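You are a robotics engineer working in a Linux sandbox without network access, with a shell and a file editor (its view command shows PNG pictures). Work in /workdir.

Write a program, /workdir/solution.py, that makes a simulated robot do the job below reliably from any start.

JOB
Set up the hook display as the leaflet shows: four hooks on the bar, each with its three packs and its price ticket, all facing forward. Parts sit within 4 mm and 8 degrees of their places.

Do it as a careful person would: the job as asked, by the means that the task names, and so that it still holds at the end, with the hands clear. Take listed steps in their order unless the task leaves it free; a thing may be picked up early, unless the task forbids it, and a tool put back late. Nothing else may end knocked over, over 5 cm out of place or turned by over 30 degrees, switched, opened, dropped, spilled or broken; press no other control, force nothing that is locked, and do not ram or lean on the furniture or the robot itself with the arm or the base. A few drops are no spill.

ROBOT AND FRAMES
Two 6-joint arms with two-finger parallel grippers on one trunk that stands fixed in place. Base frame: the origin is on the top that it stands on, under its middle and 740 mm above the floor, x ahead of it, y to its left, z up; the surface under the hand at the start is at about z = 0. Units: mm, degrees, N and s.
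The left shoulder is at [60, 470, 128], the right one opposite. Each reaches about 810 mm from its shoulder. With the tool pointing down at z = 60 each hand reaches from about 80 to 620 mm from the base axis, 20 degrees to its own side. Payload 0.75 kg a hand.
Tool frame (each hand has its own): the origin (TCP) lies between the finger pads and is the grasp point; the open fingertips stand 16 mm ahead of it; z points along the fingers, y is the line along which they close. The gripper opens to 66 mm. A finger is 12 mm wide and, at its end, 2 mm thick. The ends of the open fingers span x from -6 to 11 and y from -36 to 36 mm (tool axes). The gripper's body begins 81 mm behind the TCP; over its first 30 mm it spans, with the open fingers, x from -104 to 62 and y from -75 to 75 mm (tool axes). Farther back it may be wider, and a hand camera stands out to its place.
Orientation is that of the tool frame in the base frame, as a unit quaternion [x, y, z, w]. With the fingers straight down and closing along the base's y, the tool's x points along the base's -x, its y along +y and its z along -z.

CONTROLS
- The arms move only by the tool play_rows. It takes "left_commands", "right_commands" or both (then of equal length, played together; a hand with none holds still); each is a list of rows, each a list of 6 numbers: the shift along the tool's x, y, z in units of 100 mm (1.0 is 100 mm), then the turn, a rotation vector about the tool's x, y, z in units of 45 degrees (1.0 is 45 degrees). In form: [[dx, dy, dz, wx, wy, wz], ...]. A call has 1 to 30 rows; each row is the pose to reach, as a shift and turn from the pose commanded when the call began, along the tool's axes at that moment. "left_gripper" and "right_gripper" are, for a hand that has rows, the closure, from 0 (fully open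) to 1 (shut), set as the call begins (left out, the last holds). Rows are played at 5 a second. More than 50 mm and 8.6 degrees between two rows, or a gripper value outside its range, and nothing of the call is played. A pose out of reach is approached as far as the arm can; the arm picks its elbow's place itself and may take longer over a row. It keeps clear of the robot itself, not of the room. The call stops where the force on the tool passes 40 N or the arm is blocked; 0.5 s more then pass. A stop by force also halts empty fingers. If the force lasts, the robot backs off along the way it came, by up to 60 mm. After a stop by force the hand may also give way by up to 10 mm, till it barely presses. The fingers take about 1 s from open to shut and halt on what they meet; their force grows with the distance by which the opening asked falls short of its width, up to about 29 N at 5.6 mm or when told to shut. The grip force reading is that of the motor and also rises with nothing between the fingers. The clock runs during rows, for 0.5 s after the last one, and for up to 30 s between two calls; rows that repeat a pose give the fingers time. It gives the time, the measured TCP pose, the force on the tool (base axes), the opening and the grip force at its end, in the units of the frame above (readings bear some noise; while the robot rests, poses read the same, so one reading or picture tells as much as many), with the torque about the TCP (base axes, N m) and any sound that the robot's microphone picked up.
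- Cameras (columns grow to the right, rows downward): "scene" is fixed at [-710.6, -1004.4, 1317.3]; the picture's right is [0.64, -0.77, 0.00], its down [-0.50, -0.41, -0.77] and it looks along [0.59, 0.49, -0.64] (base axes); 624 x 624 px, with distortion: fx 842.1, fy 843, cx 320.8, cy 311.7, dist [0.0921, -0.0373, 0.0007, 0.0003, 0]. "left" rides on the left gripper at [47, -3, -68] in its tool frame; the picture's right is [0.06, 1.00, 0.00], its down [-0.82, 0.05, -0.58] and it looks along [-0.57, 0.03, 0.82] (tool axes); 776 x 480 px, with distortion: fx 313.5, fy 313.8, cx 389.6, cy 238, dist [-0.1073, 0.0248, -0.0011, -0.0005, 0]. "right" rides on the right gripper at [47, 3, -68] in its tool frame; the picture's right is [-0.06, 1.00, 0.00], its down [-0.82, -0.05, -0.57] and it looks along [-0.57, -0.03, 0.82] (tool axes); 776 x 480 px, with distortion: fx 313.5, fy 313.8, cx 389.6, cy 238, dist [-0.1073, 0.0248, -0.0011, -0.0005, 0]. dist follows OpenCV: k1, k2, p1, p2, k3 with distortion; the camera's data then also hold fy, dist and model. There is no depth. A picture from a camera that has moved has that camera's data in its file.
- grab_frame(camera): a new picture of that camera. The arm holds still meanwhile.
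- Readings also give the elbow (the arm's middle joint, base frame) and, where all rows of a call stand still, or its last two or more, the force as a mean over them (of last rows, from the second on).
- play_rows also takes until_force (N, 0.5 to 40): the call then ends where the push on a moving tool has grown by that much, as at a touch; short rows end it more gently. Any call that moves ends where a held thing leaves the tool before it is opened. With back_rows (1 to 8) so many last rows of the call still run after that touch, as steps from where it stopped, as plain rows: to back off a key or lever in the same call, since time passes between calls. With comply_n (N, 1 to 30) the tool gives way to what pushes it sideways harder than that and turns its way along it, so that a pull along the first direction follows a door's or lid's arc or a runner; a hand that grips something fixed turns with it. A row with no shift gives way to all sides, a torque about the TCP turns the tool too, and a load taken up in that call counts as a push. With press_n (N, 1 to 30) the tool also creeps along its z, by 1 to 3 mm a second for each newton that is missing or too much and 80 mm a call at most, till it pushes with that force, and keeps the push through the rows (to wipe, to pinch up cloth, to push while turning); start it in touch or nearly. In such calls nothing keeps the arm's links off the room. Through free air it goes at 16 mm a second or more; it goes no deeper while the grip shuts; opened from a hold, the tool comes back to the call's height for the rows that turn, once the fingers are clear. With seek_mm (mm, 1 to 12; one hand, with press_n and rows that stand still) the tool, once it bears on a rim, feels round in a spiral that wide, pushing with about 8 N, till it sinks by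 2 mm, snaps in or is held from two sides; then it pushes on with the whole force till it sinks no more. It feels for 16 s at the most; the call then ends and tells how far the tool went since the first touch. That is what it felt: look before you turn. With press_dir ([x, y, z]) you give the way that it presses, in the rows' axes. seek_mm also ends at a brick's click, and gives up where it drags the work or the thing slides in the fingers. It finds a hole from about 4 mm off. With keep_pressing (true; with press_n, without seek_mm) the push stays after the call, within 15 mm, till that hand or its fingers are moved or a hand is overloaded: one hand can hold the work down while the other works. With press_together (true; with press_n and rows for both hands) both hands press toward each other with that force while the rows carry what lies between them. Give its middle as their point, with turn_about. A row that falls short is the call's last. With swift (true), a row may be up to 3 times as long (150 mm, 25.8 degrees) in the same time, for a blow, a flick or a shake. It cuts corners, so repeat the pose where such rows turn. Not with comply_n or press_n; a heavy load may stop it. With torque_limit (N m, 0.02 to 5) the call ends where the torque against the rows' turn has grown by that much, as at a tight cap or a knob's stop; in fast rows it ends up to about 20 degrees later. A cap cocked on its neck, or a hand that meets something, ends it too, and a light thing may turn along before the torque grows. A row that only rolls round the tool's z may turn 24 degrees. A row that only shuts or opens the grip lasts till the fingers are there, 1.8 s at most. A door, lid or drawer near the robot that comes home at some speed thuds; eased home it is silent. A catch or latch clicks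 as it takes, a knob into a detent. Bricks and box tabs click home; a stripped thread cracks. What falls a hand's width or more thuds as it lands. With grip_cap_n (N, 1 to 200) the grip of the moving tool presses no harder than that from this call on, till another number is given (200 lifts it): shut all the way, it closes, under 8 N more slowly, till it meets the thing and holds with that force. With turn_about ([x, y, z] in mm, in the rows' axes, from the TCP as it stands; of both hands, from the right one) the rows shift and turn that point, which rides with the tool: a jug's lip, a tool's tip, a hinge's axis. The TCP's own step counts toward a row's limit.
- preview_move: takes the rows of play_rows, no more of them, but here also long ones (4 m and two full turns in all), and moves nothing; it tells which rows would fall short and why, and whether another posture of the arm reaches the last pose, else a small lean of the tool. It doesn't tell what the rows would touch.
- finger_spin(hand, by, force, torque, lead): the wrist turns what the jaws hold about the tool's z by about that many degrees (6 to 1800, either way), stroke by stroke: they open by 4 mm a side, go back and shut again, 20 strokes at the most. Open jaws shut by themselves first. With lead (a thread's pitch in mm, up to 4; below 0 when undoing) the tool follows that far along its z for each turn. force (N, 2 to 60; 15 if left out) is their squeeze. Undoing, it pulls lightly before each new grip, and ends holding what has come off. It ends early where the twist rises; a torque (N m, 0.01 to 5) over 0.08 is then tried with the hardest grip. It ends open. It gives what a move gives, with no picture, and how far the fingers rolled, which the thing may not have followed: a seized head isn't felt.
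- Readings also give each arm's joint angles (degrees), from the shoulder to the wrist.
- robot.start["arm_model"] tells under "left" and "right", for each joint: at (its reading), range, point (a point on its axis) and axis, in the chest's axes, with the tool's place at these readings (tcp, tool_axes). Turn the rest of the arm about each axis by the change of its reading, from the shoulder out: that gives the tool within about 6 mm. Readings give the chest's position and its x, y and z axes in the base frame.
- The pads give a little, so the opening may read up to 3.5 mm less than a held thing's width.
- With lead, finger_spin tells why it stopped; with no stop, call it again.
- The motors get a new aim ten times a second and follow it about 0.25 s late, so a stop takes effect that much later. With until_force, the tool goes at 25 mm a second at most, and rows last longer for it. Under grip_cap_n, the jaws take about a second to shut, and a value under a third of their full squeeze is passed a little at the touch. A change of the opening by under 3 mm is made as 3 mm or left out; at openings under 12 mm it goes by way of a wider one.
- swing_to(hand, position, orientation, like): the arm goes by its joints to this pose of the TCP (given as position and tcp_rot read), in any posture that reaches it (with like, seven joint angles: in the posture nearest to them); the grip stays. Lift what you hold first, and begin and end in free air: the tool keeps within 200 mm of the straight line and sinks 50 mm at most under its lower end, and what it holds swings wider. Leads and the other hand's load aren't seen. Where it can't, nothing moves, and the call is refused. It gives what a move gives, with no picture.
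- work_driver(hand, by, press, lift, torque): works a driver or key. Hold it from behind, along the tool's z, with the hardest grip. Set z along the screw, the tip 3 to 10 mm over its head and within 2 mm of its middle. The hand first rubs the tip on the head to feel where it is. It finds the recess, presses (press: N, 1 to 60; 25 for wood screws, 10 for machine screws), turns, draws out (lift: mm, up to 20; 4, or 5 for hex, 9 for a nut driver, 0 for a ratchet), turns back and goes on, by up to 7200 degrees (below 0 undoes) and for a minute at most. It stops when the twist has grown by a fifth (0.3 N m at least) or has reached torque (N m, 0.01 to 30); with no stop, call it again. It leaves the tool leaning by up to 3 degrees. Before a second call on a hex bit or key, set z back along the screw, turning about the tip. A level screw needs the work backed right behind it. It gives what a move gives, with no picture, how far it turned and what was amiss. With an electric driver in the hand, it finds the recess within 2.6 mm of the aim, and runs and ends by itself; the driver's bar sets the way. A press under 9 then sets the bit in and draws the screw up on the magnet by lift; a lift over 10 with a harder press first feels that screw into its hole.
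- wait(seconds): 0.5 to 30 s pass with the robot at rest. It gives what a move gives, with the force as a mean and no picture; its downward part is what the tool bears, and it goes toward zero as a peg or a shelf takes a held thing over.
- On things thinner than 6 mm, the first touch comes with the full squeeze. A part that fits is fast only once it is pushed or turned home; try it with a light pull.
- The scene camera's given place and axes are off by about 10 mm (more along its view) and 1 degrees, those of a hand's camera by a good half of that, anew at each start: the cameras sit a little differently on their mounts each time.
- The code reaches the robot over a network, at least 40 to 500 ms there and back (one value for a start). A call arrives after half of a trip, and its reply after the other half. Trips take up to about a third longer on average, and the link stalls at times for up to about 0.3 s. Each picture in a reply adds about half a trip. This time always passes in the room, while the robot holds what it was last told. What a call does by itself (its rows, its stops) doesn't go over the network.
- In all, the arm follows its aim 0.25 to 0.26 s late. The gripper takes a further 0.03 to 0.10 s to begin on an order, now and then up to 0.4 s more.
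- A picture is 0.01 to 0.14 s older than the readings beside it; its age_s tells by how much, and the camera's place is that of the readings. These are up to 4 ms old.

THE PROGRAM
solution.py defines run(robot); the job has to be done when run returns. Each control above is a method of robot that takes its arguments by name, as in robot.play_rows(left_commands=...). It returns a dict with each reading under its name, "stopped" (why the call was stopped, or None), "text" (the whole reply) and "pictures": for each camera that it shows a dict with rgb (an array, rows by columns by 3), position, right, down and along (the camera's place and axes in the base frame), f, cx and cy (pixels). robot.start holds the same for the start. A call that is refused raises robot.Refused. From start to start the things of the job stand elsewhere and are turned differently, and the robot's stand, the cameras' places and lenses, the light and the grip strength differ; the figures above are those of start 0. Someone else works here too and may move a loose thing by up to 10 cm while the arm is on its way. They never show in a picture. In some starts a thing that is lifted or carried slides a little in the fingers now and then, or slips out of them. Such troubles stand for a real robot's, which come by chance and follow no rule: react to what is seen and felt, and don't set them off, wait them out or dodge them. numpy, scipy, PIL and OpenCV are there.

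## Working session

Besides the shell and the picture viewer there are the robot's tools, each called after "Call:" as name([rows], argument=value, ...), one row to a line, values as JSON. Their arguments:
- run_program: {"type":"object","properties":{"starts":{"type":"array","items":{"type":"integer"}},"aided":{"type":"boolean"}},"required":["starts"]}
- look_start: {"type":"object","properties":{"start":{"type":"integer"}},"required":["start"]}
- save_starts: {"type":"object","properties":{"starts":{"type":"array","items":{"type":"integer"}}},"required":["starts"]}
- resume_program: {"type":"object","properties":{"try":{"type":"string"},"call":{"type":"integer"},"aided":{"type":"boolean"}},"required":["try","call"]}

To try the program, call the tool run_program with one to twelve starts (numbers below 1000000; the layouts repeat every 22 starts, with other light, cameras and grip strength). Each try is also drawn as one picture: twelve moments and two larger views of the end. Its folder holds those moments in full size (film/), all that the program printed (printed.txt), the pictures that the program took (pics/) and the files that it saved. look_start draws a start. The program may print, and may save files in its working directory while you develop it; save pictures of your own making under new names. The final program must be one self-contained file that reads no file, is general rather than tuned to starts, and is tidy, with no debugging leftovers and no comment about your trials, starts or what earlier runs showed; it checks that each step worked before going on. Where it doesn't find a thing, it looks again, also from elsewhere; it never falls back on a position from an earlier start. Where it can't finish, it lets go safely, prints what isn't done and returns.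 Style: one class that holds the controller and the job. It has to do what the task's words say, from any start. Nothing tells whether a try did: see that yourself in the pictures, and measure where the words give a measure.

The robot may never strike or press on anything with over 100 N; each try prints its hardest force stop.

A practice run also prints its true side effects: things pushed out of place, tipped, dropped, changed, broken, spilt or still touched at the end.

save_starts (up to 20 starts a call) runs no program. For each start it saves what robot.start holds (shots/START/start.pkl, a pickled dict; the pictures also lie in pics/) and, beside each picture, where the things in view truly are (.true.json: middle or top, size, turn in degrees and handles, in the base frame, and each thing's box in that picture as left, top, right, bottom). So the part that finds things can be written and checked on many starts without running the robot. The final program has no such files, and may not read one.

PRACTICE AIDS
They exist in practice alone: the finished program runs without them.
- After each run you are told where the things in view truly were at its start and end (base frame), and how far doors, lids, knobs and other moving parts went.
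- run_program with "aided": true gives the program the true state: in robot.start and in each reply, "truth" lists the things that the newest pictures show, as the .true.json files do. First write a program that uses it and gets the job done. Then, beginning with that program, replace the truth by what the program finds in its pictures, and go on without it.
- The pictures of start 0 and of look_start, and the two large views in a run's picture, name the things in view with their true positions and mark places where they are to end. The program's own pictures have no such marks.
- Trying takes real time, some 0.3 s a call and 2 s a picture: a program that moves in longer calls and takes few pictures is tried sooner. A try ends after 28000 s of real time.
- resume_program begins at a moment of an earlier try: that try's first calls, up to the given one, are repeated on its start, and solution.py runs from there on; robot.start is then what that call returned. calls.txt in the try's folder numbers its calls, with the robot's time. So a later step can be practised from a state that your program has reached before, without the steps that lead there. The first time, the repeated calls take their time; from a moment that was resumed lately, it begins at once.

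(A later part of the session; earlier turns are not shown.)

View /workdir/runs/042_start138/film.png

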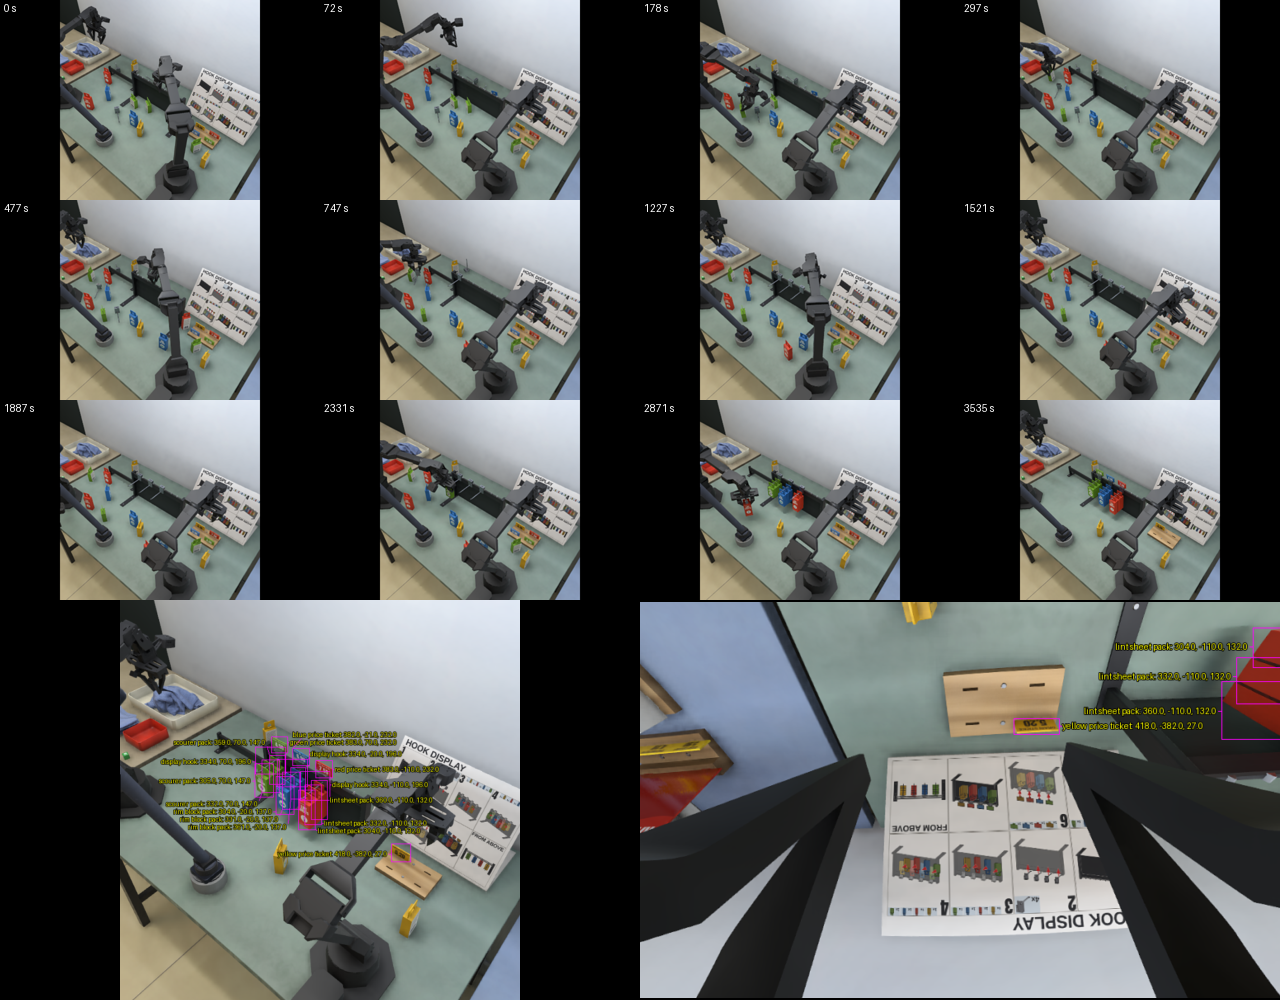

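View /workdir/runs/042_start141/film.png

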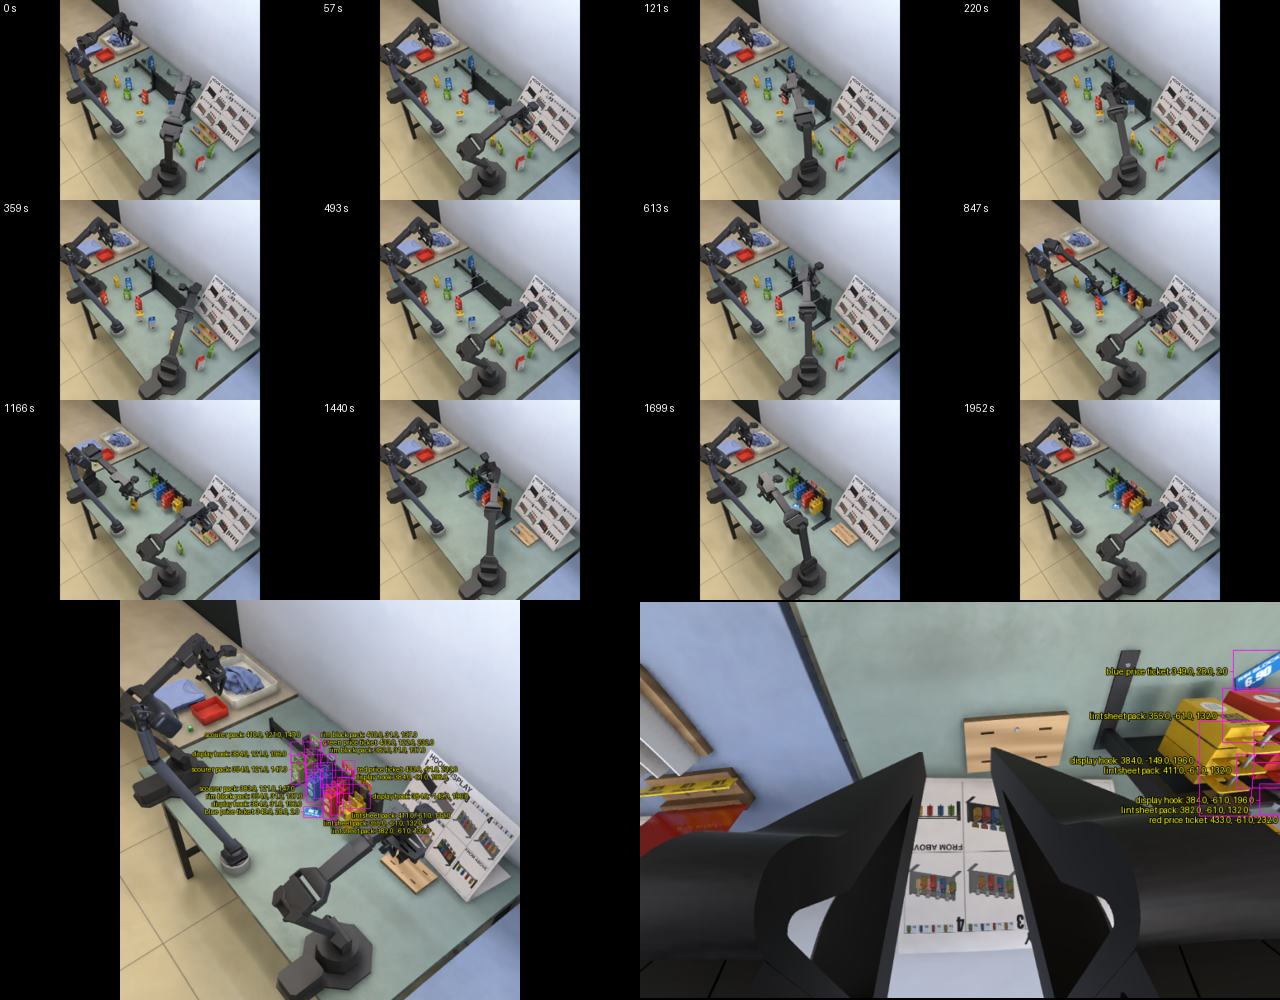

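```bash
cd /workdir && head -c 1200 runs/042_start138/calls.txt; echo; ls runs/042_start138/pics | wc -l; ls runs/042_start138/pics | tail -4; cat runs/042_start138/pics/$(ls runs/042_start138/pics | grep json | tail -1); cat dev/devjob.py
```

```text
1 1.8 s play_rows
2 4.6 s play_rows
3 4.8 s grab_frame
4 8.0 s play_rows
5 10.4 s play_rows
6 13.3 s play_rows
7 13.4 s grab_frame
8 16.5 s play_rows
9 19.1 s play_rows
10 19.3 s grab_frame
11 28.7 s play_rows
12 30.8 s play_rows
13 31.0 s grab_frame
14 41.7 s play_rows
15 41.8 s grab_frame
16 51.0 s play_rows
17 54.0 s play_rows
18 54.2 s grab_frame
19 61.8 s play_rows
20 61.9 s grab_frame
21 72.1 s play_rows
22 76.5 s play_rows
23 76.7 s grab_frame
24 86.7 s play_rows
25 86.8 s grab_frame
26 90.7 s play_rows
27 92.6 s play_rows
28 92.8 s grab_frame
29 96.5 s play_rows
30 96.7 s grab_frame
31 102.4 s play_rows
32 104.3 s play_rows
33 104.4 s grab_frame
34 107.4 s play_rows
35 107.5 s grab_frame
36 111.8 s play_rows
37 111.9 s grab_frame
38 115.1 s play_rows
39 115.2 s grab_frame
40 119.0 s play_rows
41 121.7 s play_rows
42 121.8 s grab_frame
43 124.3 s play_rows
44 124.5 s grab_frame
45 159.1 s play_rows
46 161.2 s play_rows
47 161.3 s grab_frame
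48 163.1 s play_rows
49 163.2 s grab_frame
50 165.3 s play_rows
51 167.4 s play_rows
52 168.6 s play_rows
53 168.8 s grab_frame
54 174.0 s play_rows
55 177.4 s play_rows
56 177.6 s grab_frame
57 179.7 s play_rows
58 181.1 s play_rows
59 1
810
995_left.json
995_left.png
999_left.json
999_left.png
{"position": [226.1, 260.7, 186.4], "right": [0.6935, 0.7194, -0.0369], "down": [0.6812, -0.6382, 0.3585], "along": [0.2344, -0.2738, -0.9328], "f": 313.5, "cx": 389.6, "cy": 238.0, "fy": 313.8, "dist": [-0.1073, 0.0248, -0.0011, -0.0005, 0], "model": "radial", "age_s": 0.062}import sys,os; sys.path.insert(0,'/workdir/dev'); sys.path.insert(0,'/workdir')
os.environ['OPENBLAS_NUM_THREADS']='1'
import core
from core import *
from cal import draw, grid
import pickle,time,io,traceback
cv2.setNumThreads(1)
np.set_printoptions(suppress=True,linewidth=220,precision=1)
CHAOS=np.random.default_rng(1); G={}; COUNT=collections.Counter(); CAP=dict(calls=1400,real=6600); T_START=time.time()
for k in [HOOKS,*PACKS.values(),*TICKETS.values()]:
    G['k'+str(k)]=k; G['s'+str(k)]=k.shape
for n,v in list(vars(core).items()):
    if isinstance(v,Shape): G.setdefault('g'+n,v)
for n,(sh,*_) in FIXTURES.items(): G['f'+n]=sh
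for n,sh in enumerate(SIDES): G['side%d'%n]=sh
for n,sh in FINGERS.items(): G['F%d'%n]=sh
IDS={id(v):k for k,v in G.items()}
class P(pickle.Pickler):
    def persistent_id(s,o): return IDS.get(id(o))
class U(pickle.Unpickler):
    def persistent_load(s,k): return G[k]
def light(v):
    if v is None: return None
    v=copy.copy(v); v.rgb=v.smooth=v.paint=v.tint=v.valid=None; v._ridges={}; return v
def rest_of(part):
    for k,rest in enumerate(part.kind.rests):
        for twin in (part.pose, part.pose @ HALF_TURN)[:2 if part.kind.colour else 1]:
            if angle(rest[2, :3], twin[2, :3]) < 4.5 and abs(rest[2, 3] - twin[2, 3]) < 8: return k
Bench.rest_of=staticmethod(rest_of)
GAINS={}
def gains_of(run):
    import json
    for n in('left','right'):
        p=json.load(open(f'/workdir/runs/{run}/pics/000_{n}.json')); p['rgb']=cv2.imread(f'/workdir/runs/{run}/pics/000_{n}.png')[...,::-1]
        GAINS[n]=View(p).white_balance()
    return GAINS
def upgrade(s):
    s.bench.middle=X*(s.bench.origin[0]-215)
    for a in s.arms:
        a.limits=np.array([[-164,164],[-81.7,78.2],[15,155.7],[-164,164],[14,115],[-164,164.]])
        vars(a).setdefault('misses',0); vars(a).setdefault('overviews',[pose((x,a.side*y,330),pointing(a.side*h,8)) for x,y,h in ((190,210,-40),(160,90,-15),(250,330,-65))])
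        vars(a).setdefault('gains',GAINS.get(a.name,1))
        vars(a).setdefault('away',getattr(s,'busy',None) is a)
    for x in s.bench.slots: vars(x).setdefault('adjustments',0); vars(x).setdefault('visited',True); vars(x).setdefault('sightings',collections.deque(maxlen=5))
    vars(s).setdefault('knocks',0); s.bench.bounds=Bench(s.bench.origin,s.arms,s.dice).bounds
    for p in s.bench.parts:
        for k,v in vars(Part(p.kind,p.pose)).items(): vars(p).setdefault(k,v)
class Rob:
    """counts calls"""
    def __init__(s,r): s.r=r; s.start=r.start; s.n=0; s.last=r.start; s.t=0; s.truth=r.start.get('truth')
    def __getattr__(s,k):
        if k=='Refused': return s.r.Refused
        def f(**kw):
            if s.n>CAP['calls'] or time.time()-T_START>CAP['real']: raise SystemError('dev cap')
            rep=getattr(s.r,k)(**kw); s.n+=1; s.t=rep.get('t',s.t); s.last=rep
            if rep.get('truth'): s.truth=rep['truth']
            if s.n==3: open('keys.txt','w').write(repr({k:v for k,v in rep.items() if k not in ('pictures','truth')}))
            extra=[l for l in rep.get('text','').split('\n') if any(w in l.lower() for w in ('sound','thud','click','heard','short','stop','fell')) and 'stops so far' not in l]
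            if extra or rep.get('stopped'): open('log.txt','a').write(f'[{s.n} t{s.t:.0f}] REPLY {rep.get("stopped")} {extra}\n')
            return rep
        return f
class Dev(Job):
    def __init__(s,robot):
        Job.__init__(s,Rob(robot)); s.setup()
    def setup(s):
        s.f=open('log.txt','a'); s.t0=time.time(); os.makedirs('ov',exist_ok=True); os.makedirs('st',exist_ok=True)
    def log(s,*a):
        print(f'[{s.robot.n} t{s.robot.t:.0f} r{time.time()-s.t0:.0f} c{time.process_time():.0f}]',*a,file=s.f,flush=True)
    def state(s):
        views=[a.view for a in s.arms]
        for a in s.arms: a.view=light(a.view)
        b=io.BytesIO(); P(b).dump({k:v for k,v in vars(s).items() if k not in('robot','f','t0','pending')})
        for a,v in zip(s.arms,views): a.view=v
        return b.getvalue()
    def save(s,name): open(f'st/{name}.pkl','wb').write(s.state())
    @classmethod
    def load(c,data,robot=None,n=0):
        if isinstance(data,str) and 'runs/' in data: gains_of(data.split('/')[-3])
        s=c.__new__(c); vars(s).update(U(io.BytesIO(open(data,'rb').read() if isinstance(data,str) else data)).load())
        s.robot=robot
        if s.bench: upgrade(s)
        if robot is not None:
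            s.robot=Rob(robot); s.robot.n=n; s.setup()
        View.numbers=itertools.count(10000+n)
        return s
    def photograph(s,arm):
        st=s.state()
        v=Job.photograph(s,arm); pic=dict(s.robot.last['pictures'][arm.name])
        pic['rgb']=cv2.imencode('.png',np.ascontiguousarray(pic['rgb']))[1]
        pickle.dump((arm.name,pic,st,s.robot.last.get('truth')),open(f'st/look{s.robot.n:04d}.pkl','wb'))
        return v
    def look(s,arm):
        before=list(s.bench.parts); g=arm.grip.tool if arm.load else None; t=time.process_time(); op=s.other(arm).load and s.other(arm).load.pose
        v=Job.look(s,arm); B=s.bench
        msg=f'look {arm.name} {time.process_time()-t:.1f}s loc={int(v.located)} {difference(v.pose,v.anchor,v.pivot) if v.located else ""} unseen={B.unseen.sum():.0f}'
        if arm.load: msg+=f' inhand={difference(inverse(arm.grip.tool),inverse(g),g[:3,3])} w={arm.width}'
        o=s.other(arm)
        if o.load: msg+=f' watch={difference(o.load.pose,op,o.load.kind.point)} {o.load.seen==v.number}'
        for p in B.parts:
            if p not in before: msg+=f'\n     + {p.kind} {p.middle} rest={B.rest_of(p)} yaw={bearing(p.pose[:3,0]):.0f}'
        for p in before:
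            if p not in B.parts: msg+=f'\n     - {p.kind} {p.middle}'
        s.log(msg)
        bodies=B.things()[:4]+[p for p in B.parts if p is not arm.load]
        im=draw(v,bodies,gain=1.3)
        if arm.load:
            w=copy.copy(v); w.pose=arm.tool@arm.mount; w.riders=v.riders[:3]; im=draw(w,[arm.load],im=im)
        cv2.putText(im,str(s.robot.n),(8,24),0,.8,(0,255,255),2)
        cv2.imwrite(f'ov/{s.robot.n:04d}.jpg',im,[1,88])
        return v
    def settle(s,arm,tool,within,point=(0,0,0)):
        n=s.robot.n; m0=difference(tool,arm.tool,point)
        m=Job.settle(s,arm,tool,within,point)
        s.log(f'  settle({within}) {m0} -> {difference(tool,arm.tool,point)} in {s.robot.n-n} F={np.array(s.robot.last.get(arm.name+"_contact_force",0))}'); return m
    def carry(s,arm,way,within=None):
        m=Job.carry(s,arm,way,within)
        s.log(f'  carry to {way[-1][:3,3]} miss {m} F={np.array(s.robot.last.get(arm.name+"_contact_force",0))}'); return m
    def lower(s,arm,at,rise):
        m=Job.lower(s,arm,at,rise)
        s.log(f'  lower to {at[:3,3]} +{rise} miss {s.align(arm,at@pose(Z*rise))} F={np.array(s.robot.last.get(arm.name+"_contact_force",0))}'); return m
    def correct(s,slot):
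        s.log('CORRECT',slot.name,slot.error()); p=slot.part; Job.correct(s,slot)
        s.log('  CORRECTED',slot.name,slot.filled and slot.error(),s.true_of(p))
    drops={}
    def follow(s,arm,path,touching=False):
        k=arm.load and arm.load.kind.name
        if k and len(path)>9 and s.drops.get(k,0)>0 and not s.other(arm).load and CHAOS.random()<s.odds and getattr(s,'going',0):
            n=CHAOS.integers(2,len(path)); s.drops[k]-=1; Job.follow(s,arm,path[:n],True)
            s.log('INJECTED DROP MOVE',arm.load.kind,arm.load.middle-s.bench.origin)
            for g in (0,1): s.note(s.robot.play_rows(**{arm.name+'_commands':[[0]*6]*2,arm.name+'_gripper':g}))
            s.check_load(arm); path=path[n:]
        Job.follow(s,arm,path,touching)
    def go(s,arm,goal):
        s.going=1
        try: Job.go(s,arm,goal)
        finally: s.going=0
    def take_bearings(s,arm):
        s.log('BEARINGS ready',arm.name,arm.misses); Job.take_bearings(s,arm)
    def shed(s,arm):
        s.log('SHED MOVE',arm.name,arm.load.kind); Job.shed(s,arm)
    def finish(s):
        Job.finish(s)
        for x in s.bench.slots: s.log('FINAL',x.name,x.filled and x.error(),x.done)
    def next_move(s,slots):
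        t=time.process_time(); m=Job.next_move(s,slots)
        if m is None:
            s.log('NO MOVE for',[x.name for x in slots],'missing',list(map(str,s.bench.missing()))); COUNT['nomove']+=1
            if COUNT['nomove']>8: raise SystemError('dev cap')
        else:
            st=m.stations[0]
            s.log(f'MOVE {m.arm.name} {m.part.kind} {m.part.middle} -> {st.slot.name if st.slot else st.way[-1][:3,3]}{" HANDOVER" if st.taking else ""} cost {m.cost:.1f} approach {m.grip.tool[:3,2].round(1)} closing {m.grip.tool[:3,1].round(1)} plan {time.process_time()-t:.1f}s')
        return m
    def take(s,arm,part,grip):
        Job.take(s,arm,part,grip); s.log('  took',part.kind,'w',arm.width); s.save(f'{s.robot.n:04d}')
    def put(s,arm,station):
        p=arm.load; Job.put(s,arm,station)
        if station.taking: return
        s.log('  PUT',p.kind,p.middle,'err',difference(p.pose,p.slot.nominal if p.slot else station.way[-1],p.shape.middle),'seen',p.seen==arm.view.number,s.true_of(p))
    def true_of(s,p):
        T=s.robot.last.get('truth')
        if not T: return ''
        t=min(T,key=lambda t:np.linalg.norm(t['centre']-p.middle)); return f"| true {t['name']} {t['centre']} yaw {t['yaw']} tilt {t.get('tilt')}"
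    def advance(s):
        s.save(f'{s.robot.n:04d}')
        try: return Job.advance(s)
        except Setback as e:
            s.log('SETBACK',e); COUNT[str(e)]+='slipped' not in str(e)
            if COUNT[str(e)]>4 or sum(COUNT.values())>12: raise SystemError('dev cap')
            raise
    def get_ready(s):
        ok=Job.get_ready(s); s.log('ready',ok,s.bench and s.bench.origin,[difference(a.mount,a.stated_mount) for a in s.arms]); return ok
```

```bash
cd /workdir && sed -n 295,545p src/f_job.py
```

```text
    def examine(self, part):
        """Searches for further grips if the usual ones leave little room at a part. If none leaves
        enough, less has to do."""
        lasting = self.bench.lasting(part)
        for bodies, bearable in ((lasting, 3.5), (self.bench.obstacles(part), 9)):
            source = self.source(part, bodies)
            if source.way and part.searches < 6 and self.awkwardness(part, bodies) > bearable + 3 * bool(part.grips):
                part.searches += 1
                for arm in self.arms:
                    part.grips += source.improvise(arm, part.kind.holds, self.dice)
                if self.awkwardness(part, lasting) == np.inf:
                    part.allowance = min(1.5 * part.searches, 6)
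                    self.examine(part)
                return

    def delivery(self, parts, slots, bearable=np.inf):
        """The best move that takes one of the parts straight to one of the slots, unless it is too awkward."""
        moves = []
        for part in parts:
            pickups = [move for move in self.pickups(part) if move.grip.cost < FIRM]
            for target in (self.target(slot, part) for slot in slots if slot.kind is part.kind):
                moves += [move._replace(cost=move.cost + target.cost, stations=(target,) + move.stations)
                          for move in pickups]
        move = cheapest(moves)
        return move if move and move.cost < bearable + 2 * move.part.moves else None

    def spots(self, part, rest, avoid):
        """Free places on the table where a part could rest in a given way. They are clear of the
        display, unless the part is due and so will not stay."""
        bench = self.bench
        passing = avoid is None and any(slot.kind is part.kind for slot in self.due())
        bodies = bench.obstacles(part) + [bench.display] * (not passing)
        room, spots = Room(bodies), []
        cells = bench.cells[(bench.cells[:, 0] > 70) & (bench.cells[:, 0] < bench.origin[0] - 60)
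                            & (abs(bench.cells[:, 1]) < 600)]
        if avoid is not None:
            cells = cells[np.linalg.norm((cells - avoid)[:, :2], axis=1) > 190]
        odds = 1 + 4 * (abs(cells[:, 1]) < 150)
        for space in (48, 32, 20):
            for cell in self.dice.choice(cells, 900, p=odds / odds.sum()):
                at = pose(rotation=turn(Z * self.dice.uniform(-180, 180) * self.dice.choice([0.2, 1]))) @ rest
                at = shifted(at, (cell - apply(at, part.shape.middle)) * [1, 1, 0])
                if len(spots) < 120 and room.clear([(part.shape, shifted(at, Z * 50))], space) and \
                        all(body is None for _, body in room.gaps([(part.shape, at)], 0.65 * space)):
                    hindering = gap(part.shape, at, DISPLAY, bench.display.pose, 48) < 48
                    if passing or not hindering:
                        spots.append(Station(part.shape, [shifted(at, Z * 40), at], bodies, None,
                                             (48 - space) / 14 + hindering))
            if len(spots) > 80:
                break
        return spots

    def goals(self, part, most):
        """Some arms and grips, as moves, with which a part could be fitted once its turn has come."""
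        bench, goals = self.bench, []
        slots = [slot for slot in bench.slots if slot.kind is part.kind and not slot.filled]
        for slot, arm in itertools.product(slots if part.kind is HOOKS else slots[:1], self.arms):
            target = Station(part.shape, slot.way(), bench.lasting(part))
            goals += itertools.islice(feasible([Move(grip.cost, arm, part, grip, (target,)) for grip in part.kind.firm]), most)
        return goals

    def relays(self, part, avoid=None):
        """Yields moves that put a part down elsewhere, the best first, each with whether the part
        could be taken to a slot from there."""
        goals, pickups = self.goals(part, 6), self.pickups(part)
        for rest in (*part.kind.rests[:4], grounded(part.shape, part.pose[:3, :3])):
            suited = [move for move in pickups if lowest([(HAND, rest @ move.grip.tool)]) > 8]
            by_arm = [feasible([move for move in suited if move.arm is arm]) for arm in self.arms]
            spots, tried = None, set()
            while len(tried) < 16 and (firsts := [move for moves in by_arm for move in itertools.islice(moves, 10)]):
                spots, moves = self.spots(part, rest, avoid) if spots is None else spots, []
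                for spot in spots:
                    onward = min((goal.cost + spot.strain(goal.arm, goal.grip) for goal in goals), default=np.inf)
                    far = np.linalg.norm((spot.way[-1] - part.pose)[:2, 3]) / 700
                    aside = np.linalg.norm((spot.way[-1][:3, 3] - self.bench.middle)[:2]) / 150
                    moves += [move._replace(cost=move.cost + spot.cost + far + min(onward, 8 + aside), stations=(spot,))
                              for move in firsts if spot not in tried]
                for move in feasible(moves, 400, tried):
                    tried.add(move.stations[0])
                    yield move, any(feasible([goal._replace(stations=move.stations) for goal in goals]))
            if tried:
                return

    def relay(self, part, avoid=None, makeshift=True):
        """The best of those moves from which the part can go on; else, as a makeshift, the best."""
        first = None
        for move, leads_on in self.relays(part, avoid):
            if leads_on:
                return move
            first = first or move
        return first if makeshift else None

    def clear_away(self, part):
        """A move that takes a part on toward its slot, or else just away from the display."""
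        return self.relay(part, makeshift=False) or self.relay(part, self.bench.origin)

    def meeting(self, giving, taking):
        """A move that begins as one does and leads to a place in the air where another can take over."""
        def rate(at):
            place = Station(shape, [at], [])
            return sum(place.strain(move.arm, move.grip) + (at[2] @ move.grip.tool[:, 2] + 1) ** 2
                       for move in (giving, taking))

        shape, bodies = giving.part.shape, self.bench.obstacles(giving.part)
        poses = [pose(self.bench.middle + self.dice.uniform((-50, -60, 190), (20, 60, 280)), axes)
                 for axes in Rotation.random(1500, rng=self.dice).as_matrix()]
        for at in sorted(poses, key=rate)[:12]:
            cost = rate(at)
            for one, other in itertools.permutations((giving, taking)):
                links = [Body(*link) for link in other.arm.links(at @ other.grip.tool, other.grip.width)]
                cost += Station(shape, [at], bodies + links).access(one.arm, one.grip)[0]
            if cost < 2.5:
                return giving._replace(cost=giving.cost + cost, stations=(Station(shape, [at], bodies, taking=taking),))
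        return None

    def handover(self, part):
        """A move that passes a part to the other hand, which can then fit it, or else pass it back."""
        def returns():
            for arm, grip in itertools.product(self.arms, part.kind.firm):
                goal = next((goal for goal in goals if goal.arm is not arm and grip.suits(goal.grip)), None)
                if goal:
                    yield Move(grip.cost + goal.cost, arm, part, grip, ())

        pickups, goals = self.pickups(part), sorted(self.goals(part, 60), key=lambda move: move.cost)
        givings = [move for arm in self.arms
                   for move in itertools.islice(feasible([move for move in pickups if move.arm is arm]), 60)]
        for takings in (goals, returns()) if givings else ():
            pairs = sorted(((giving, taking) for taking in takings for giving in givings if giving.arm is not taking.arm),
                           key=lambda pair: pair[0].cost + 1.5 * pair[1].cost)
            for pair in itertools.islice((pair for pair in pairs[:6000] if pair[0].grip.suits(pair[1].grip)), 20):
                if move := self.meeting(*pair):
                    return move
        return None

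    def clear_middle(self, part):
        """A move that makes room for a part where both hands can reach it."""
        def distance(other):
            return np.linalg.norm((other.middle - self.bench.middle)[:2])

        others = [p for p in self.bench.loose() if p is not part and p.slot is None and p.moves < 4 and distance(p) < 150]
        if any(feasible(self.pickups(part))):
            return next(filter(None, (self.relay(p, self.bench.middle) for p in sorted(others, key=distance))), None)
        return None

    def unblock(self, part, margin=np.inf):
        """A move that clears away a neighbour which keeps the hand from a part, or from those grips on it
        that come within a margin of the best."""
        def choices(*gone):
            moves = feasible(self.pickups(part, self.bench.obstacles(part, *gone)))
            return sum(move.cost < best + margin for move in itertools.islice(moves, 6))

        best = self.awkwardness(part, self.bench.lasting(part)) + part.failures
        neighbours = sorted((p for p in self.bench.loose() if p is not part and p.kind.name != 'ticket' and p.moves < 4),
                            key=lambda p: np.linalg.norm(p.middle - part.middle))[:4]
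        now = choices()
        if choices(*neighbours) > now:
            for count in (1, 2, 3, 4):
                for gone in itertools.combinations(neighbours, count):
                    if choices(*gone) > now:
                        move = next(filter(None, (self.relay(p, part.middle) for p in gone)), None)
                        if move:
                            return move
        return None

    def in_the_way(self, part):
        """Whether a loose part would hinder the display, or be hard to reach once that is full."""
        bench = self.bench
        if part.kind.name == 'ticket' or part.failures > 5:
            return False
        distance = gap(part.shape, part.pose, DISPLAY, bench.display.pose, 150)
        if distance < 42:
            return True
        if not part.reachable and (distance < 150 or part.middle[0] > bench.origin[0]):
            part.reachable = not part.grips and self.awkwardness(part, bench.fixed + bench.bounds + [bench.display]) < 3.5
            return not part.reachable and not any(slot.filled for slot in bench.steps[1])
        return False

    def due(self):
        """The empty slots of the leaflet's first unfinished step."""
        for step in self.bench.steps:
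            slots = [slot for slot in step if slot.failures < 6 and self.bench.is_open(slot)]
            if slots:
                return slots
        return []

    def next_move(self, slots):
        """What hinders is cleared away first; then the parts that are due go to their slots."""
        held = [arm.load for arm in self.arms if arm.load]
        loose = [part for part in self.bench.loose() if part.moves < 7 and not held]
        hindering = sorted(filter(self.in_the_way, loose), key=lambda part: (part.failures, -part.middle[2]))
        wanted = sorted((part for part in held or loose if any(slot.kind is part.kind for slot in slots)),
                        key=lambda part: part.failures + part.moves)
        deliver = functools.partial(self.delivery, slots=slots)
        deliver_well = functools.partial(deliver, bearable=4.5)
        pass_on = functools.partial(self.relay, makeshift=False)
        direct = ((deliver_well, [wanted]), (pass_on, [part for part in wanted if part.kind.name != 'ticket']),
                  (self.handover, [part for part in wanted if len(part.snags) < 4 or not held]), (deliver, [wanted]))
        for planner, parts in (*direct, (self.relay, held)) if held else (
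                (self.examine, hindering), (deliver_well, [hindering] * (len(hindering) == 1)),
                (functools.partial(self.unblock, margin=1), [part for part in hindering if part.grips]),
                (self.clear_away, hindering), (self.unblock, hindering), *direct,
                (self.examine, wanted), (self.unblock, wanted),
                (self.relay, [part for part in wanted if not part.moves or part.pose[2, 2] < 0.9]),
                (self.clear_middle, wanted), (self.relay, wanted)):
            move = next(filter(None, map(planner, parts)), None)
            if move:
                return move
        return None

    # -------------------------------------------------------------------------------- handling

    def approach(self, arm, part, grip, tool):
        """The grip, the part's way up and the hand's way in, for the part as it was last seen. A grip
        that was searched for is refined from how the tool is turned. A part that has no room to turn
        square in the fingers leaves the way the hand came."""
        if part not in self.bench.parts:
            raise Setback(f'a {part.kind} is not where it was')
        source = self.source(part)
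        if source.way is None:
            raise Setback(f'a {part.kind} is caught')
        if grip.hold:
            grip = grip.hold.grip(grip.shares, (inverse(part.pose) @ tool)[:3, :3])
            for step in (1, 1, 2, 1):
                if source.rate(arm, grip) + 0.1 * grip.skew < 8:
                    grip = source.polish(arm, grip, step, self.dice)[1]
        outside = source.way_in(arm, grip)
        if outside is None:
            raise Setback(f'the hand no longer fits at a {part.kind}')
        if grip.skew > 10 and not source.rooms[0].clear([(part.shape, source.way[0] @ grip.tool @ inverse(grip.other))], 0):
            return grip, way_up(part, source.bodies, (outside - part.pose @ grip.tool)[:3, 3]) or source.way, outside
        return grip, source.way, outside

    def take(self, arm, part, grip):
        """Looks at a part from afar and from near, grips it and lifts it."""
        grip, way, outside = self.approach(arm, part, grip, part.pose @ grip.tool)
        near, giver, slot = arm.reach(outside), self.other(arm), part.slot
        tools = [shifted(outside, Z * up - outside[:3, 2] * back) for back in (20, 50, 80, 110, 140) for up in (0, 40)]
        tools += [arm.frames(near - [0, back, 0, 0, 0, 0])[5] for back in (10, 16)]
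        tools += self.outlooks(arm, part.surroundings(), tilts=(-25, 60 if giver.load else 30))
        if abs(arm.width - 66) > 3:
            self.set_fingers(arm, 66)
        _, joints = self.vantage({arm: tools}, part.surroundings(), near)
        if joints is not None:
            self.travel(arm, joints)
            self.look(arm)
        for _ in range(3):
            grip, way, outside = self.approach(arm, part, grip, outside)
            if abs(arm.width - grip.opening) > 3:
                self.set_fingers(arm, grip.opening)
            self.travel(arm, arm.reach(outside))
```

```bash
cd /workdir && cat src/e_plan.py src/b_arm.py
```

```text
# ------------------------------------------------------------------------------------- planning

class Station:
    """A place where a part is taken up, put down or handed over, with the part's poses on the way there."""

    def __init__(self, shape, way, bodies, slot=None, cost=0, taking=None, allowance=0):
        self.shape, self.way, self.bodies, self.slot = shape, way, bodies, slot
        self.cost, self.allowance = cost, allowance
        self.taking = taking  # the other hand's move
        self.strain, self.access = functools.cache(self.strain), functools.cache(self.access)

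    def rooms(self):
        """The surroundings, and the part by itself."""
        return Room(self.bodies, self.allowance), Room([Body(self.shape, self.way[-1])])

    def strain(self, arm, grip):
        """A quick measure of how near the arm would come to its limits."""
        ends = [arm.joints(at @ grip.tool) for at in (self.way[0], self.way[-1])]
        slack, elbow = min(map(arm.slack, ends)), min(joints[2] for joints in ends)
        return max(1 - slack / 14, 0) + max(2 - elbow / 18, 0) ** 2 if slack > -6 else np.inf

    def access(self, arm, grip, needed=2.0):
        """What the lack of room costs, and the tool's pose from which the open hand comes in."""
        tool = self.way[-1] @ grip.tool
        held = self.sweep(arm, [at @ grip.tool for at in self.way[::-1]], grip.width, self.rooms[0], needed)
        if held >= 0:
            for far, back in itertools.product((48, 28), (-tool[:3, 2], unit(Z - tool[:3, 2]), Z)):
                outside = shifted(tool, back * far)
                empty = self.sweep(arm, [tool, outside], grip.opening, self.rooms[0], needed)
                if empty >= 0 and self.frees([tool, outside], grip.opening, needed):
                    return 2.5 * (1 - min(held, empty)) ** 2 + (48 - far) / 40, outside
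        return np.inf, None

    def way_in(self, arm, grip):
        """That pose, or None; once the move is under way, less room will do."""
        return next((outside for needed in (2.0, -1.0)
                     if (outside := self.access(arm, grip, needed)[1]) is not None), None)

    def frees(self, tools, width, needed):
        """Whether the open hand passes the part along some poses."""
        return all(self.rooms[1].clear(hand(tool, width), needed) for tool in stepped(tools, 10))

    def admits(self, arm, tool):
        """Whether the arm, from its elbow to the middle line of its hand, fits at a pose."""
        return (arm.slack(arm.joints(tool) * [1, 1, 1, 1, 1, 0]) > -4
                and self.rooms[0].clear([(SPINE, tool)] + arm.links(tool, 0)[3:], -1))

    def rate(self, arm, grip, worst=-np.inf):
        """A measure, in mm, of the room that a grip leaves; below zero where there is none. It is
        not worked out in full if it is below some worst value."""
        tool, least, lacking = self.way[-1] @ grip.tool, 13.0, 0.0
        worth = penalty = -0.1 * grip.skew - 2 * max(grip.skew - grip.hold.skew, 0)
        for at in (tool, self.way[0] @ grip.tool, shifted(tool, tool[:3, 2] * -28)):
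            if penalty < -30 or at is not tool and worth < worst:
                return worth - 1000
            links, slack = arm.links(at, grip.opening), arm.slack(arm.joints(arm.reading_for(at)))
            gaps = [distance for distance, _ in self.rooms[0].gaps(links, 13)] + [4 * slack - 3]
            if at is tool:
                gaps += [4 * distance - 5 for distance, body in self.rooms[1].gaps(links[:3], 4.5) if body]
            least, lacking = min(least, *gaps), lacking + sum(min(distance, 0) for distance in gaps)
            worth = least + 0.3 * lacking + penalty
        return worth

    def polish(self, arm, grip, step, dice):
        """The rating of the best grip found within some degrees of a given one, and that grip."""
        best = self.rate(arm, grip)
        for _ in range(25):
            tried = grip.hold.grip(np.clip(grip.shares + dice.normal(size=3) * step / 25, 0, 1),
                                   turn(dice.normal(size=3) * step) @ grip.tool[:3, :3])
            if (worth := self.rate(arm, tried, best)) > best:
                best, grip = worth, tried
        return best, grip

    def improvise(self, arm, holds, dice):
        """Searches all ways to pinch the part for those that leave an arm the most room."""
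        found = []
        for axes in Rotation.random(9000, rng=dice).as_matrix():
            hold, shares = holds[dice.integers(len(holds))], dice.uniform(size=3)
            if len(found) < 2400 and self.way[-1][2, :3] @ axes[:, 2] < 0 and \
                    self.admits(arm, self.way[-1] @ hold.grip(shares, axes).tool):
                grips = [hold.grip(shares, axes @ turn(Z * roll)) for roll in range(0, 360, 20)]
                found += [(self.rate(arm, grip, -60), grip) for grip in grips]
        for count, step in ((24, 7), (12, 4), (8, 4), (6, 2.5), (6, 1.2)):
            found = [self.polish(arm, grip, step, dice) for _, grip in sorted(found, key=lambda entry: -entry[0])[:count]]
        return [grip for worth, grip in found if worth > -12]

    @staticmethod
    def sweep(arm, tools, width, room, needed):
        """The room that the arm has along some poses: 1 is ample, below 0 too little."""
        least, before = 11.0, None
        for tool in stepped(tools, 17):
            joints = arm.reach(tool, needed)
            if joints is None or before is not None and abs(joints - before).max() > 20:
                return -1
            least, before = room.clearance(arm.links(tool, width), least), joints
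            if least < needed:
                return -1
        return (least - needed) / (11 - needed)


def way_up(part, bodies, rise=Z * 25):
    """The poses by which a part comes free of some bodies, from the last one back to where it is;
    None if it is caught in the stand."""
    if part.slot:
        way = part.slot.way()
        return [shifted(part.pose, (at - way[-1])[:3, 3]) for at in way]
    room = Room(bodies)
    needed = min(room.clearance([(part.shape, part.pose)], 5) - 1.5, 3)
    sideways = [turn(Z * (bearing(part.pose[:3, 0]) + a)) @ X * far
                for far in (12, 40, 80, 130) for a in (0, 180, 45, -45, 90, -90, 135, -135)]
    for steps in [[rise]] + [[step + Z * 25, step + Z * 9, (unit(step) + Z) * 9] for step in sideways]:
        way = [shifted(part.pose, step) for step in steps] + [part.pose]
        if all(room.clear([(part.shape, at)], max(min(needed + 0.5 * (at - part.pose)[2, 3], -1), needed))
               for at in stepped(way, 8)[:-1]):
            return way
    way = [shifted(part.pose, rise), part.pose]
    return None if any(body.shape is STAND for _, body in room.gaps([(part.shape, way[0])], 0) if body) else way


Move = collections.namedtuple('Move', 'cost arm part grip stations')  # the first station is its goal


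def feasible(moves, most=None, spent=frozenset()):
    """Yields the moves that can be made, with their full cost, roughly from the cheapest on. It tries
    so many at the most, and none whose goal is spent."""
    bounds = [move.cost + sum(s.strain(move.arm, move.grip) for s in move.stations) for move in moves]
    for k in itertools.islice((k for k in np.argsort(bounds) if spent.isdisjoint(moves[k].stations)), most):
        move, cost = moves[k], bounds[k]
        for station in move.stations:
            if cost < np.inf:
                cost += station.access(move.arm, move.grip)[0]
        if cost < np.inf:
            yield move._replace(cost=cost)


def cheapest(moves, among=8):
    return min(itertools.islice(feasible(moves), among), key=lambda move: move.cost, default=None)


def travel_length(a, b):
    """About how far the hand goes between two sets of joint angles."""
    return np.linalg.norm((a - b) * [9, 9, 7, 4, 5, 4], axis=-1)


def detours(arm, start, goal, dice):
    """Joint angles by way of which a route may lead."""
    nodes = []
    for end in (start, goal):
        tool = arm.frames(end)[5]
        inward = unit((arm.shoulder - tool[:3, 3]) * [1, 1, 0])
        steps = [Z * up + back for up in (50, 110, 170) for back in (0, 70 * inward)]
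        steps += [-70 * X, -70 * X + 90 * Z, -80 * tool[:3, 2]]
        nodes += [arm.joints(shifted(tool, step)) for step in steps]
        nodes += [end - [0, back, 0, 0, 0, 0] for back in (12, 30)]
    for share in dice.uniform(size=30):
        nodes.append(np.clip(start + (goal - start) * share + dice.normal(size=6) * [18, 12, 16, 20, 18, 25]
                             - [0, 18, 0, 0, 0, 0], *arm.limits.T))
    return [joints for joints in nodes if arm.slack(joints) >= 0]


def height(placed):
    """How high the hand and its load are, up to where nothing is in their way."""
    return min(lowest(placed[:-4]), HEADROOM)


def escape(arm, joints, room, dice, margin, climb):
    """Joint angles that lead in small steps out of a tight place, always toward more room."""
    def cramp(tool):
        joints = arm.joints(tool)
        slack, placed = arm.slack(joints), arm.laden(joints)
        if slack < min(arm.slack(path[0]), 0) or abs(joints - path[-1]).max() > 15:
            return np.inf
        return sum((24 - distance) ** 4 for distance, _ in room.gaps(placed, 24)) / 2000 - climb * height(placed)

    path, step = [joints], np.r_[Z, 0, 0, 0]
    for _ in range(24):
        tool, placed = arm.frames(path[-1])[5], arm.laden(path[-1])
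        if room.clear(placed, margin) and (climb < 0.2 or height(placed) == HEADROOM):
            break
        for scatter in (0.8, 0.4, 0.2):
            steps = unit(np.vstack([step, step + dice.normal(size=(12, 6)) * scatter]))
            tools = [nudged(tool, step * [14, 14, 14, 3, 3, 3], tool[:3, 3]) for step in steps]
            best = np.argmin(cramps := [cramp(at) for at in tools])
            step = steps[best]
        if cramps[best] < cramp(tool):
            path.append(arm.joints(tools[best]))
    return path


def connect(arm, start, goal, room, dice, margin):
    """Joint angles that lead to a goal clear of everything, and above the loose things if that can
    be; None if none are found."""
    def passable(i, j):
        count = int(lengths[i, j] / (1.5 * margin)) + 1
        for share in sorted(np.arange(1, count + 1) / count, key=lambda s: s * 7.3 % 1):
            joints = nodes[i] + (nodes[j] - nodes[i]) * share
            placed = arm.laden(joints)
            needed = min(margin, *(at_ends - 1.5 + 0.1 * travel_length(joints, nodes[:2])))
            if height(placed) < min(heights[i], heights[j]) - 12 or not room.clear(placed, needed):
                return False
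        return True

    nodes = np.array([start, goal] + detours(arm, start, goal, dice))
    placings = [arm.laden(joints) for joints in nodes]
    at_ends = np.array([room.clearance(placed, 30) for placed in placings[:2]])
    keep = [k for k, placed in enumerate(placings) if k < 2 or room.clear(placed, margin)]
    nodes, heights = nodes[keep], np.array([height(placings[k]) for k in keep])
    places = np.array([placings[k][-5][1][:2, 3] for k in keep])
    low = np.minimum((HEADROOM - heights) / 40, 2)
    lengths = travel_length(nodes[:, None], nodes[None])
    costs = lengths + 90 + 1.5 * (low[:, None] + low) * np.linalg.norm(places[:, None] - places, axis=2)
    checked = set()
    for _ in range(60):
        previous = dijkstra(costs, indices=1, return_predecessors=True)[1]
        if previous[0] < 0:
            break
        path = [0]
        while path[-1] != 1:
            path.append(previous[path[-1]])
        for i, j in zip(path, path[1:]):
            if (i, j) not in checked and not passable(i, j):
                costs[i, j] = costs[j, i] = np.inf
                break
            checked.add((i, j))
        else:
            return list(nodes[path[1:]])
    return None


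def route(arm, start, goal, room, dice):
    """The same, begun and ended in small steps where there is little room."""
    for margin, climb in ((20, 0.05), (12, 0.1), (20, 0.3), (12, 0.3), (6, 0.3)):
        out, back = (escape(arm, end, room, dice, 9 + 30 * climb, climb) for end in (start, goal))
        middle = connect(arm, out[-1], back[-1], room, dice, margin)
        if middle is not None:
            return out[1:] + middle + back[-2::-1]
    return None


# ----------------------------------------------------------------------------------------- arms

class Estimate:
    """Unknown numbers that are learnt from linear measurements (a Kalman filter)."""

    def __init__(self, value, spread):
        self.value, self.doubt = np.array(value, float), np.diag(np.square(spread, dtype=float))

    def learn(self, slopes, measured, noise):
        gain = np.linalg.solve(slopes @ self.doubt @ slopes.T + noise, slopes @ self.doubt).T
        self.value = self.value + gain @ (measured - slopes @ self.value)
        self.doubt = self.doubt - gain @ slopes @ self.doubt


def camera_pose(picture):
    """The pose of a hand's camera, turned so that its picture is upright."""
    axes = np.array([picture['right'], picture['down'], picture['along']]).T * [-1, -1, 1]
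    return pose(picture['position'], Rotation.from_matrix(axes).as_matrix())


class Arm:
    """What is known of one arm: kinematics, errors of its readings, friction, camera and load.

    Its joints are waist, shoulder, elbow, forearm roll, wrist pitch and wrist roll.
    """

    def __init__(self, name, start):
        model = start['arm_model'][name]
        chest = np.array(start['chest position'])
        self.name = name
        self.shoulder, elbow, wrist = np.array(model['point'])[[1, 3, 5]] + chest
        self.side = np.sign(self.shoulder[1])
        self.upper, self.fore = np.linalg.norm(elbow - self.shoulder), np.linalg.norm(wrist - elbow)
        self.hand = np.linalg.norm(model['tcp'] + chest - wrist)
        self.note(start)
        crook = self.angles[1] - model['at'][1]
        self.limits = (np.array(model['range'], float)[[0, 1, 3, 4, 5, 6]] + [11, -11]
                       + np.array([0, crook, -crook, 0, 0, 0])[:, None])
        self.limits[1, 1] += 8
        self.limits[2, 0], self.limits[4, 0] = 15, 14
        self.forget_errors()
        self.misses = np.inf  # pictures in a row that should have shown the stand, but did not
        self.lag = Estimate(np.r_[np.zeros(6), 0, 1, 0.5, 0.5, 0.2, 0, 0.28, 0.18, 0.4, 0.1, 0.1, 0.27,
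                                  0, 0.44, 0, 0.1, 0, 0, np.zeros(6)],
                            np.repeat([0.15, 0.2, 0.08, 0.05, 0], 6))
        self.lose_aim()
        self.stated_mount = inverse(self.read) @ camera_pose(start['pictures'][name])
        self.mount = self.stated_mount
        self.gains = View(start['pictures'][name]).white_balance()
        self.parked = self.joints(pose((260, self.side * 480, 330), pointing(0, 10)))
        self.away = False  # from that parking place
        self.overviews = [pose((x, self.side * y, 330), pointing(self.side * heading, 8))
                          for x, y, heading in ((190, 210, -40), (160, 90, -15), (250, 330, -65))]
        self.view = None  # its latest picture
        self.load, self.grip = None, None  # the part that it holds, and how

    def note(self, reply):
        self.read = pose(reply[self.name + '_position'],
                         Rotation.from_quat(reply[self.name + '_tcp_rot']).as_matrix())
        self.width = reply[self.name + '_gripper_width']

    def joints(self, tool):
        """Joint angles with the elbow up and the wrist bent down; out of reach, a straight arm."""
        wrist = tool[:3, 3] - tool[:3, 2] * self.hand - self.shoulder
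        cosine = (wrist @ wrist - self.upper ** 2 - self.fore ** 2) / (2 * self.upper * self.fore)
        bend = math.acos(min(max(cosine, -1), 1))
        waist = math.atan2(wrist[1], wrist[0])
        lean = (math.atan2(math.hypot(wrist[0], wrist[1]), wrist[2])
                - math.atan2(self.fore * math.sin(bend), self.upper + self.fore * math.cos(bend)))
        cw, sw, cp, sp = math.cos(waist), math.sin(waist), math.cos(lean + bend), math.sin(lean + bend)
        local = np.array([[cp * cw, cp * sw, -sp], [-sw, cw, 0], [sp * cw, sp * sw, cp]]) @ tool[:3, :3]
        return np.degrees([waist, lean, bend, math.atan2(local[1, 2], local[0, 2]),
                           math.acos(min(max(local[2, 2], -1), 1)), math.atan2(local[2, 1], -local[2, 0])])

    def frames(self, joints):
        """The pose of each link, at its near end, and that of the tool."""
        frames, at = [], pose(self.shoulder)
        for axis, by, length in zip(JOINT_AXES, joints, (0, self.upper, self.fore, 0, self.hand, 0)):
            frames.append(at @ pose(rotation=turn(axis * by)))
            at = shifted(frames[-1], frames[-1][:3, 2] * length)
        return np.array(frames)

    def slack(self, joints):
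        """Degrees to the nearest end of a joint's range."""
        return min((joints - self.limits[:, 0]).min(), (self.limits[:, 1] - joints).min())

    def levers(self, joints):
        """How the tool moves for a degree of each joint, and a measure of each joint's load."""
        frames = self.frames(joints)
        points, axes = frames[:, :3, 3], np.einsum('kij,kj->ki', frames[:, :3, :3], JOINT_AXES)
        masses = np.array([(points[1] + points[2]) / 2, (points[2] + points[4]) / 2, (points[4] + points[5]) / 2])
        carried = np.array([[1, 1, 1], [1, 1, 1], [0, 1, 1], [0, 0, 1], [0, 0, 1], [0, 0, 0]])
        moments = np.cross(carried @ masses - carried.sum(1)[:, None] * points, -Z)
        return (np.vstack([np.radians(np.cross(axes, points[5] - points)).T, axes.T]),
                (moments * axes).sum(1) / [800, 800, 400, 100, 100, 100])

    def error_slopes(self, read):
        """How joint offsets, sag, and offsets of tool and base would move the tool."""
        levers, loads = self.levers(self.joints(read))
        return np.hstack([levers, (levers * loads)[:, [1, 2, 4]], np.kron(np.eye(2), read[:3, :3]),
                          leverage(read[:3, 3] - self.shoulder)])

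    def error(self, read):
        joints, rest = self.residue
        fading = np.exp(-np.sum((self.joints(read) - joints) ** 2) / (2 * 35 ** 2))
        return self.error_slopes(read) @ self.errors.value + rest * fading

    def truly(self, read):
        return nudged(read, self.error(read), read[:3, 3])

    def reading_for(self, tool):
        read = tool
        for _ in range(3):
            read = nudged(tool, -self.error(read), tool[:3, 3])
        return read

    @property
    def tool(self):
        return self.truly(self.read)

    @property
    def angles(self):
        return self.joints(self.read)

    def forget_errors(self):
        self.errors = Estimate(np.zeros(21), [1, 1, 1.5, 3, 3, 3, 0.5, 0.5, 0.5,
                                              3, 3, 3, 0.6, 0.6, 0.6, 7, 7, 3, 0.3, 0.3, 0.3])
        self.residue, self.misses = (np.zeros(6), np.zeros(6)), 0

    def calibrate(self, tool, doubt):
        """Learns from the tool's true pose, as a picture showed it."""
        slopes, measured = self.error_slopes(self.read), difference(tool, self.read)
        self.errors.learn(slopes, measured, 4 * doubt + np.diag([0.8] * 3 + [0.15] * 3) ** 2)
        self.residue = self.angles, measured - slopes @ self.errors.value

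    def lag_slopes(self, joints, ways):
        """Terms of the angle between each joint and its command after a move these ways: offset,
        sag, friction, and friction under load."""
        loads = self.levers(joints)[1]
        return np.hstack([np.diag(term) for term in (np.ones(6), loads, -ways, -ways * abs(loads))])

    def command(self, joints, ways):
        """The pose to command so that the joints, in spite of sag and friction, get there."""
        return self.frames(joints - self.lag_slopes(joints, ways) @ self.lag.value[:-6])[5]

    def learn_lag(self, ways):
        """Learns those terms from where a move ended, and the error of the commanded pose as tracked here."""
        joints = self.angles
        levers, surprise = self.levers(joints)[0], difference(self.command(joints, ways), self.aim)
        slopes = np.hstack([levers @ self.lag_slopes(joints, ways), leverage(self.read[:3, 3] - self.aim_pivot)])
        rounding = np.diag([0.3] * 3 + [0.06] * 3) ** 2
        stray = levers.T @ np.linalg.solve(levers @ levers.T + 20 * rounding, surprise)
        noise = np.where(ways != 0, 0.18, 0.8) ** 2 * (1 + (stray / 0.5) ** 2)
        self.lag.doubt[:6, :6] += np.eye(6) * 0.02 ** 2
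        self.lag.learn(slopes, slopes @ self.lag.value + surprise, levers * noise @ levers.T + rounding)
        self.aim = nudged(self.aim, self.lag.value[-6:], self.aim_pivot)
        self.lag.value[-6:] = 0

    def lose_aim(self):
        """Guesses the commanded pose anew, as at the start or after a call was cut short."""
        self.aim_pivot = self.read[:3, 3]
        self.lag.doubt[-6:], self.lag.doubt[:, -6:] = 0, 0
        self.lag.doubt[-6:, -6:] = np.diag([4, 4, 5, 0.7, 0.7, 0.5]) ** 2
        self.aim = self.command(self.angles, np.zeros(6))

    def reach(self, tool, slack=-1.0):
        """The joint readings that bring the tool truly to a pose, or None."""
        joints = self.joints(self.reading_for(tool))
        return joints if self.slack(joints) >= slack else None

    def links(self, tool, width):
        """The shapes of the fingers and of the hand, then of the four links behind it, with their poses."""
        return hand(tool, width) + list(zip((WRIST, CUFF, FOREARM, UPPER_ARM), self.frames(self.joints(tool))[4:0:-1]))

    def laden(self, joints):
        """The same at some joint readings, with the fingers as they are now, led by the load."""
        tool = self.truly(self.frames(joints)[5])
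        load = [(self.load.shape, tool @ inverse(self.grip.tool))] if self.load else []
        return load + self.links(tool, self.width)

    def riders(self):
        """What the camera sees of its own hand, with poses in the camera's frame."""
        return [(shape, inverse(self.mount) @ at) for shape, at in fingers(self.width) + [(YOKE, np.eye(4))]]

    def bodies(self):
        return [Body(*link) for link in self.laden(self.angles)]
```

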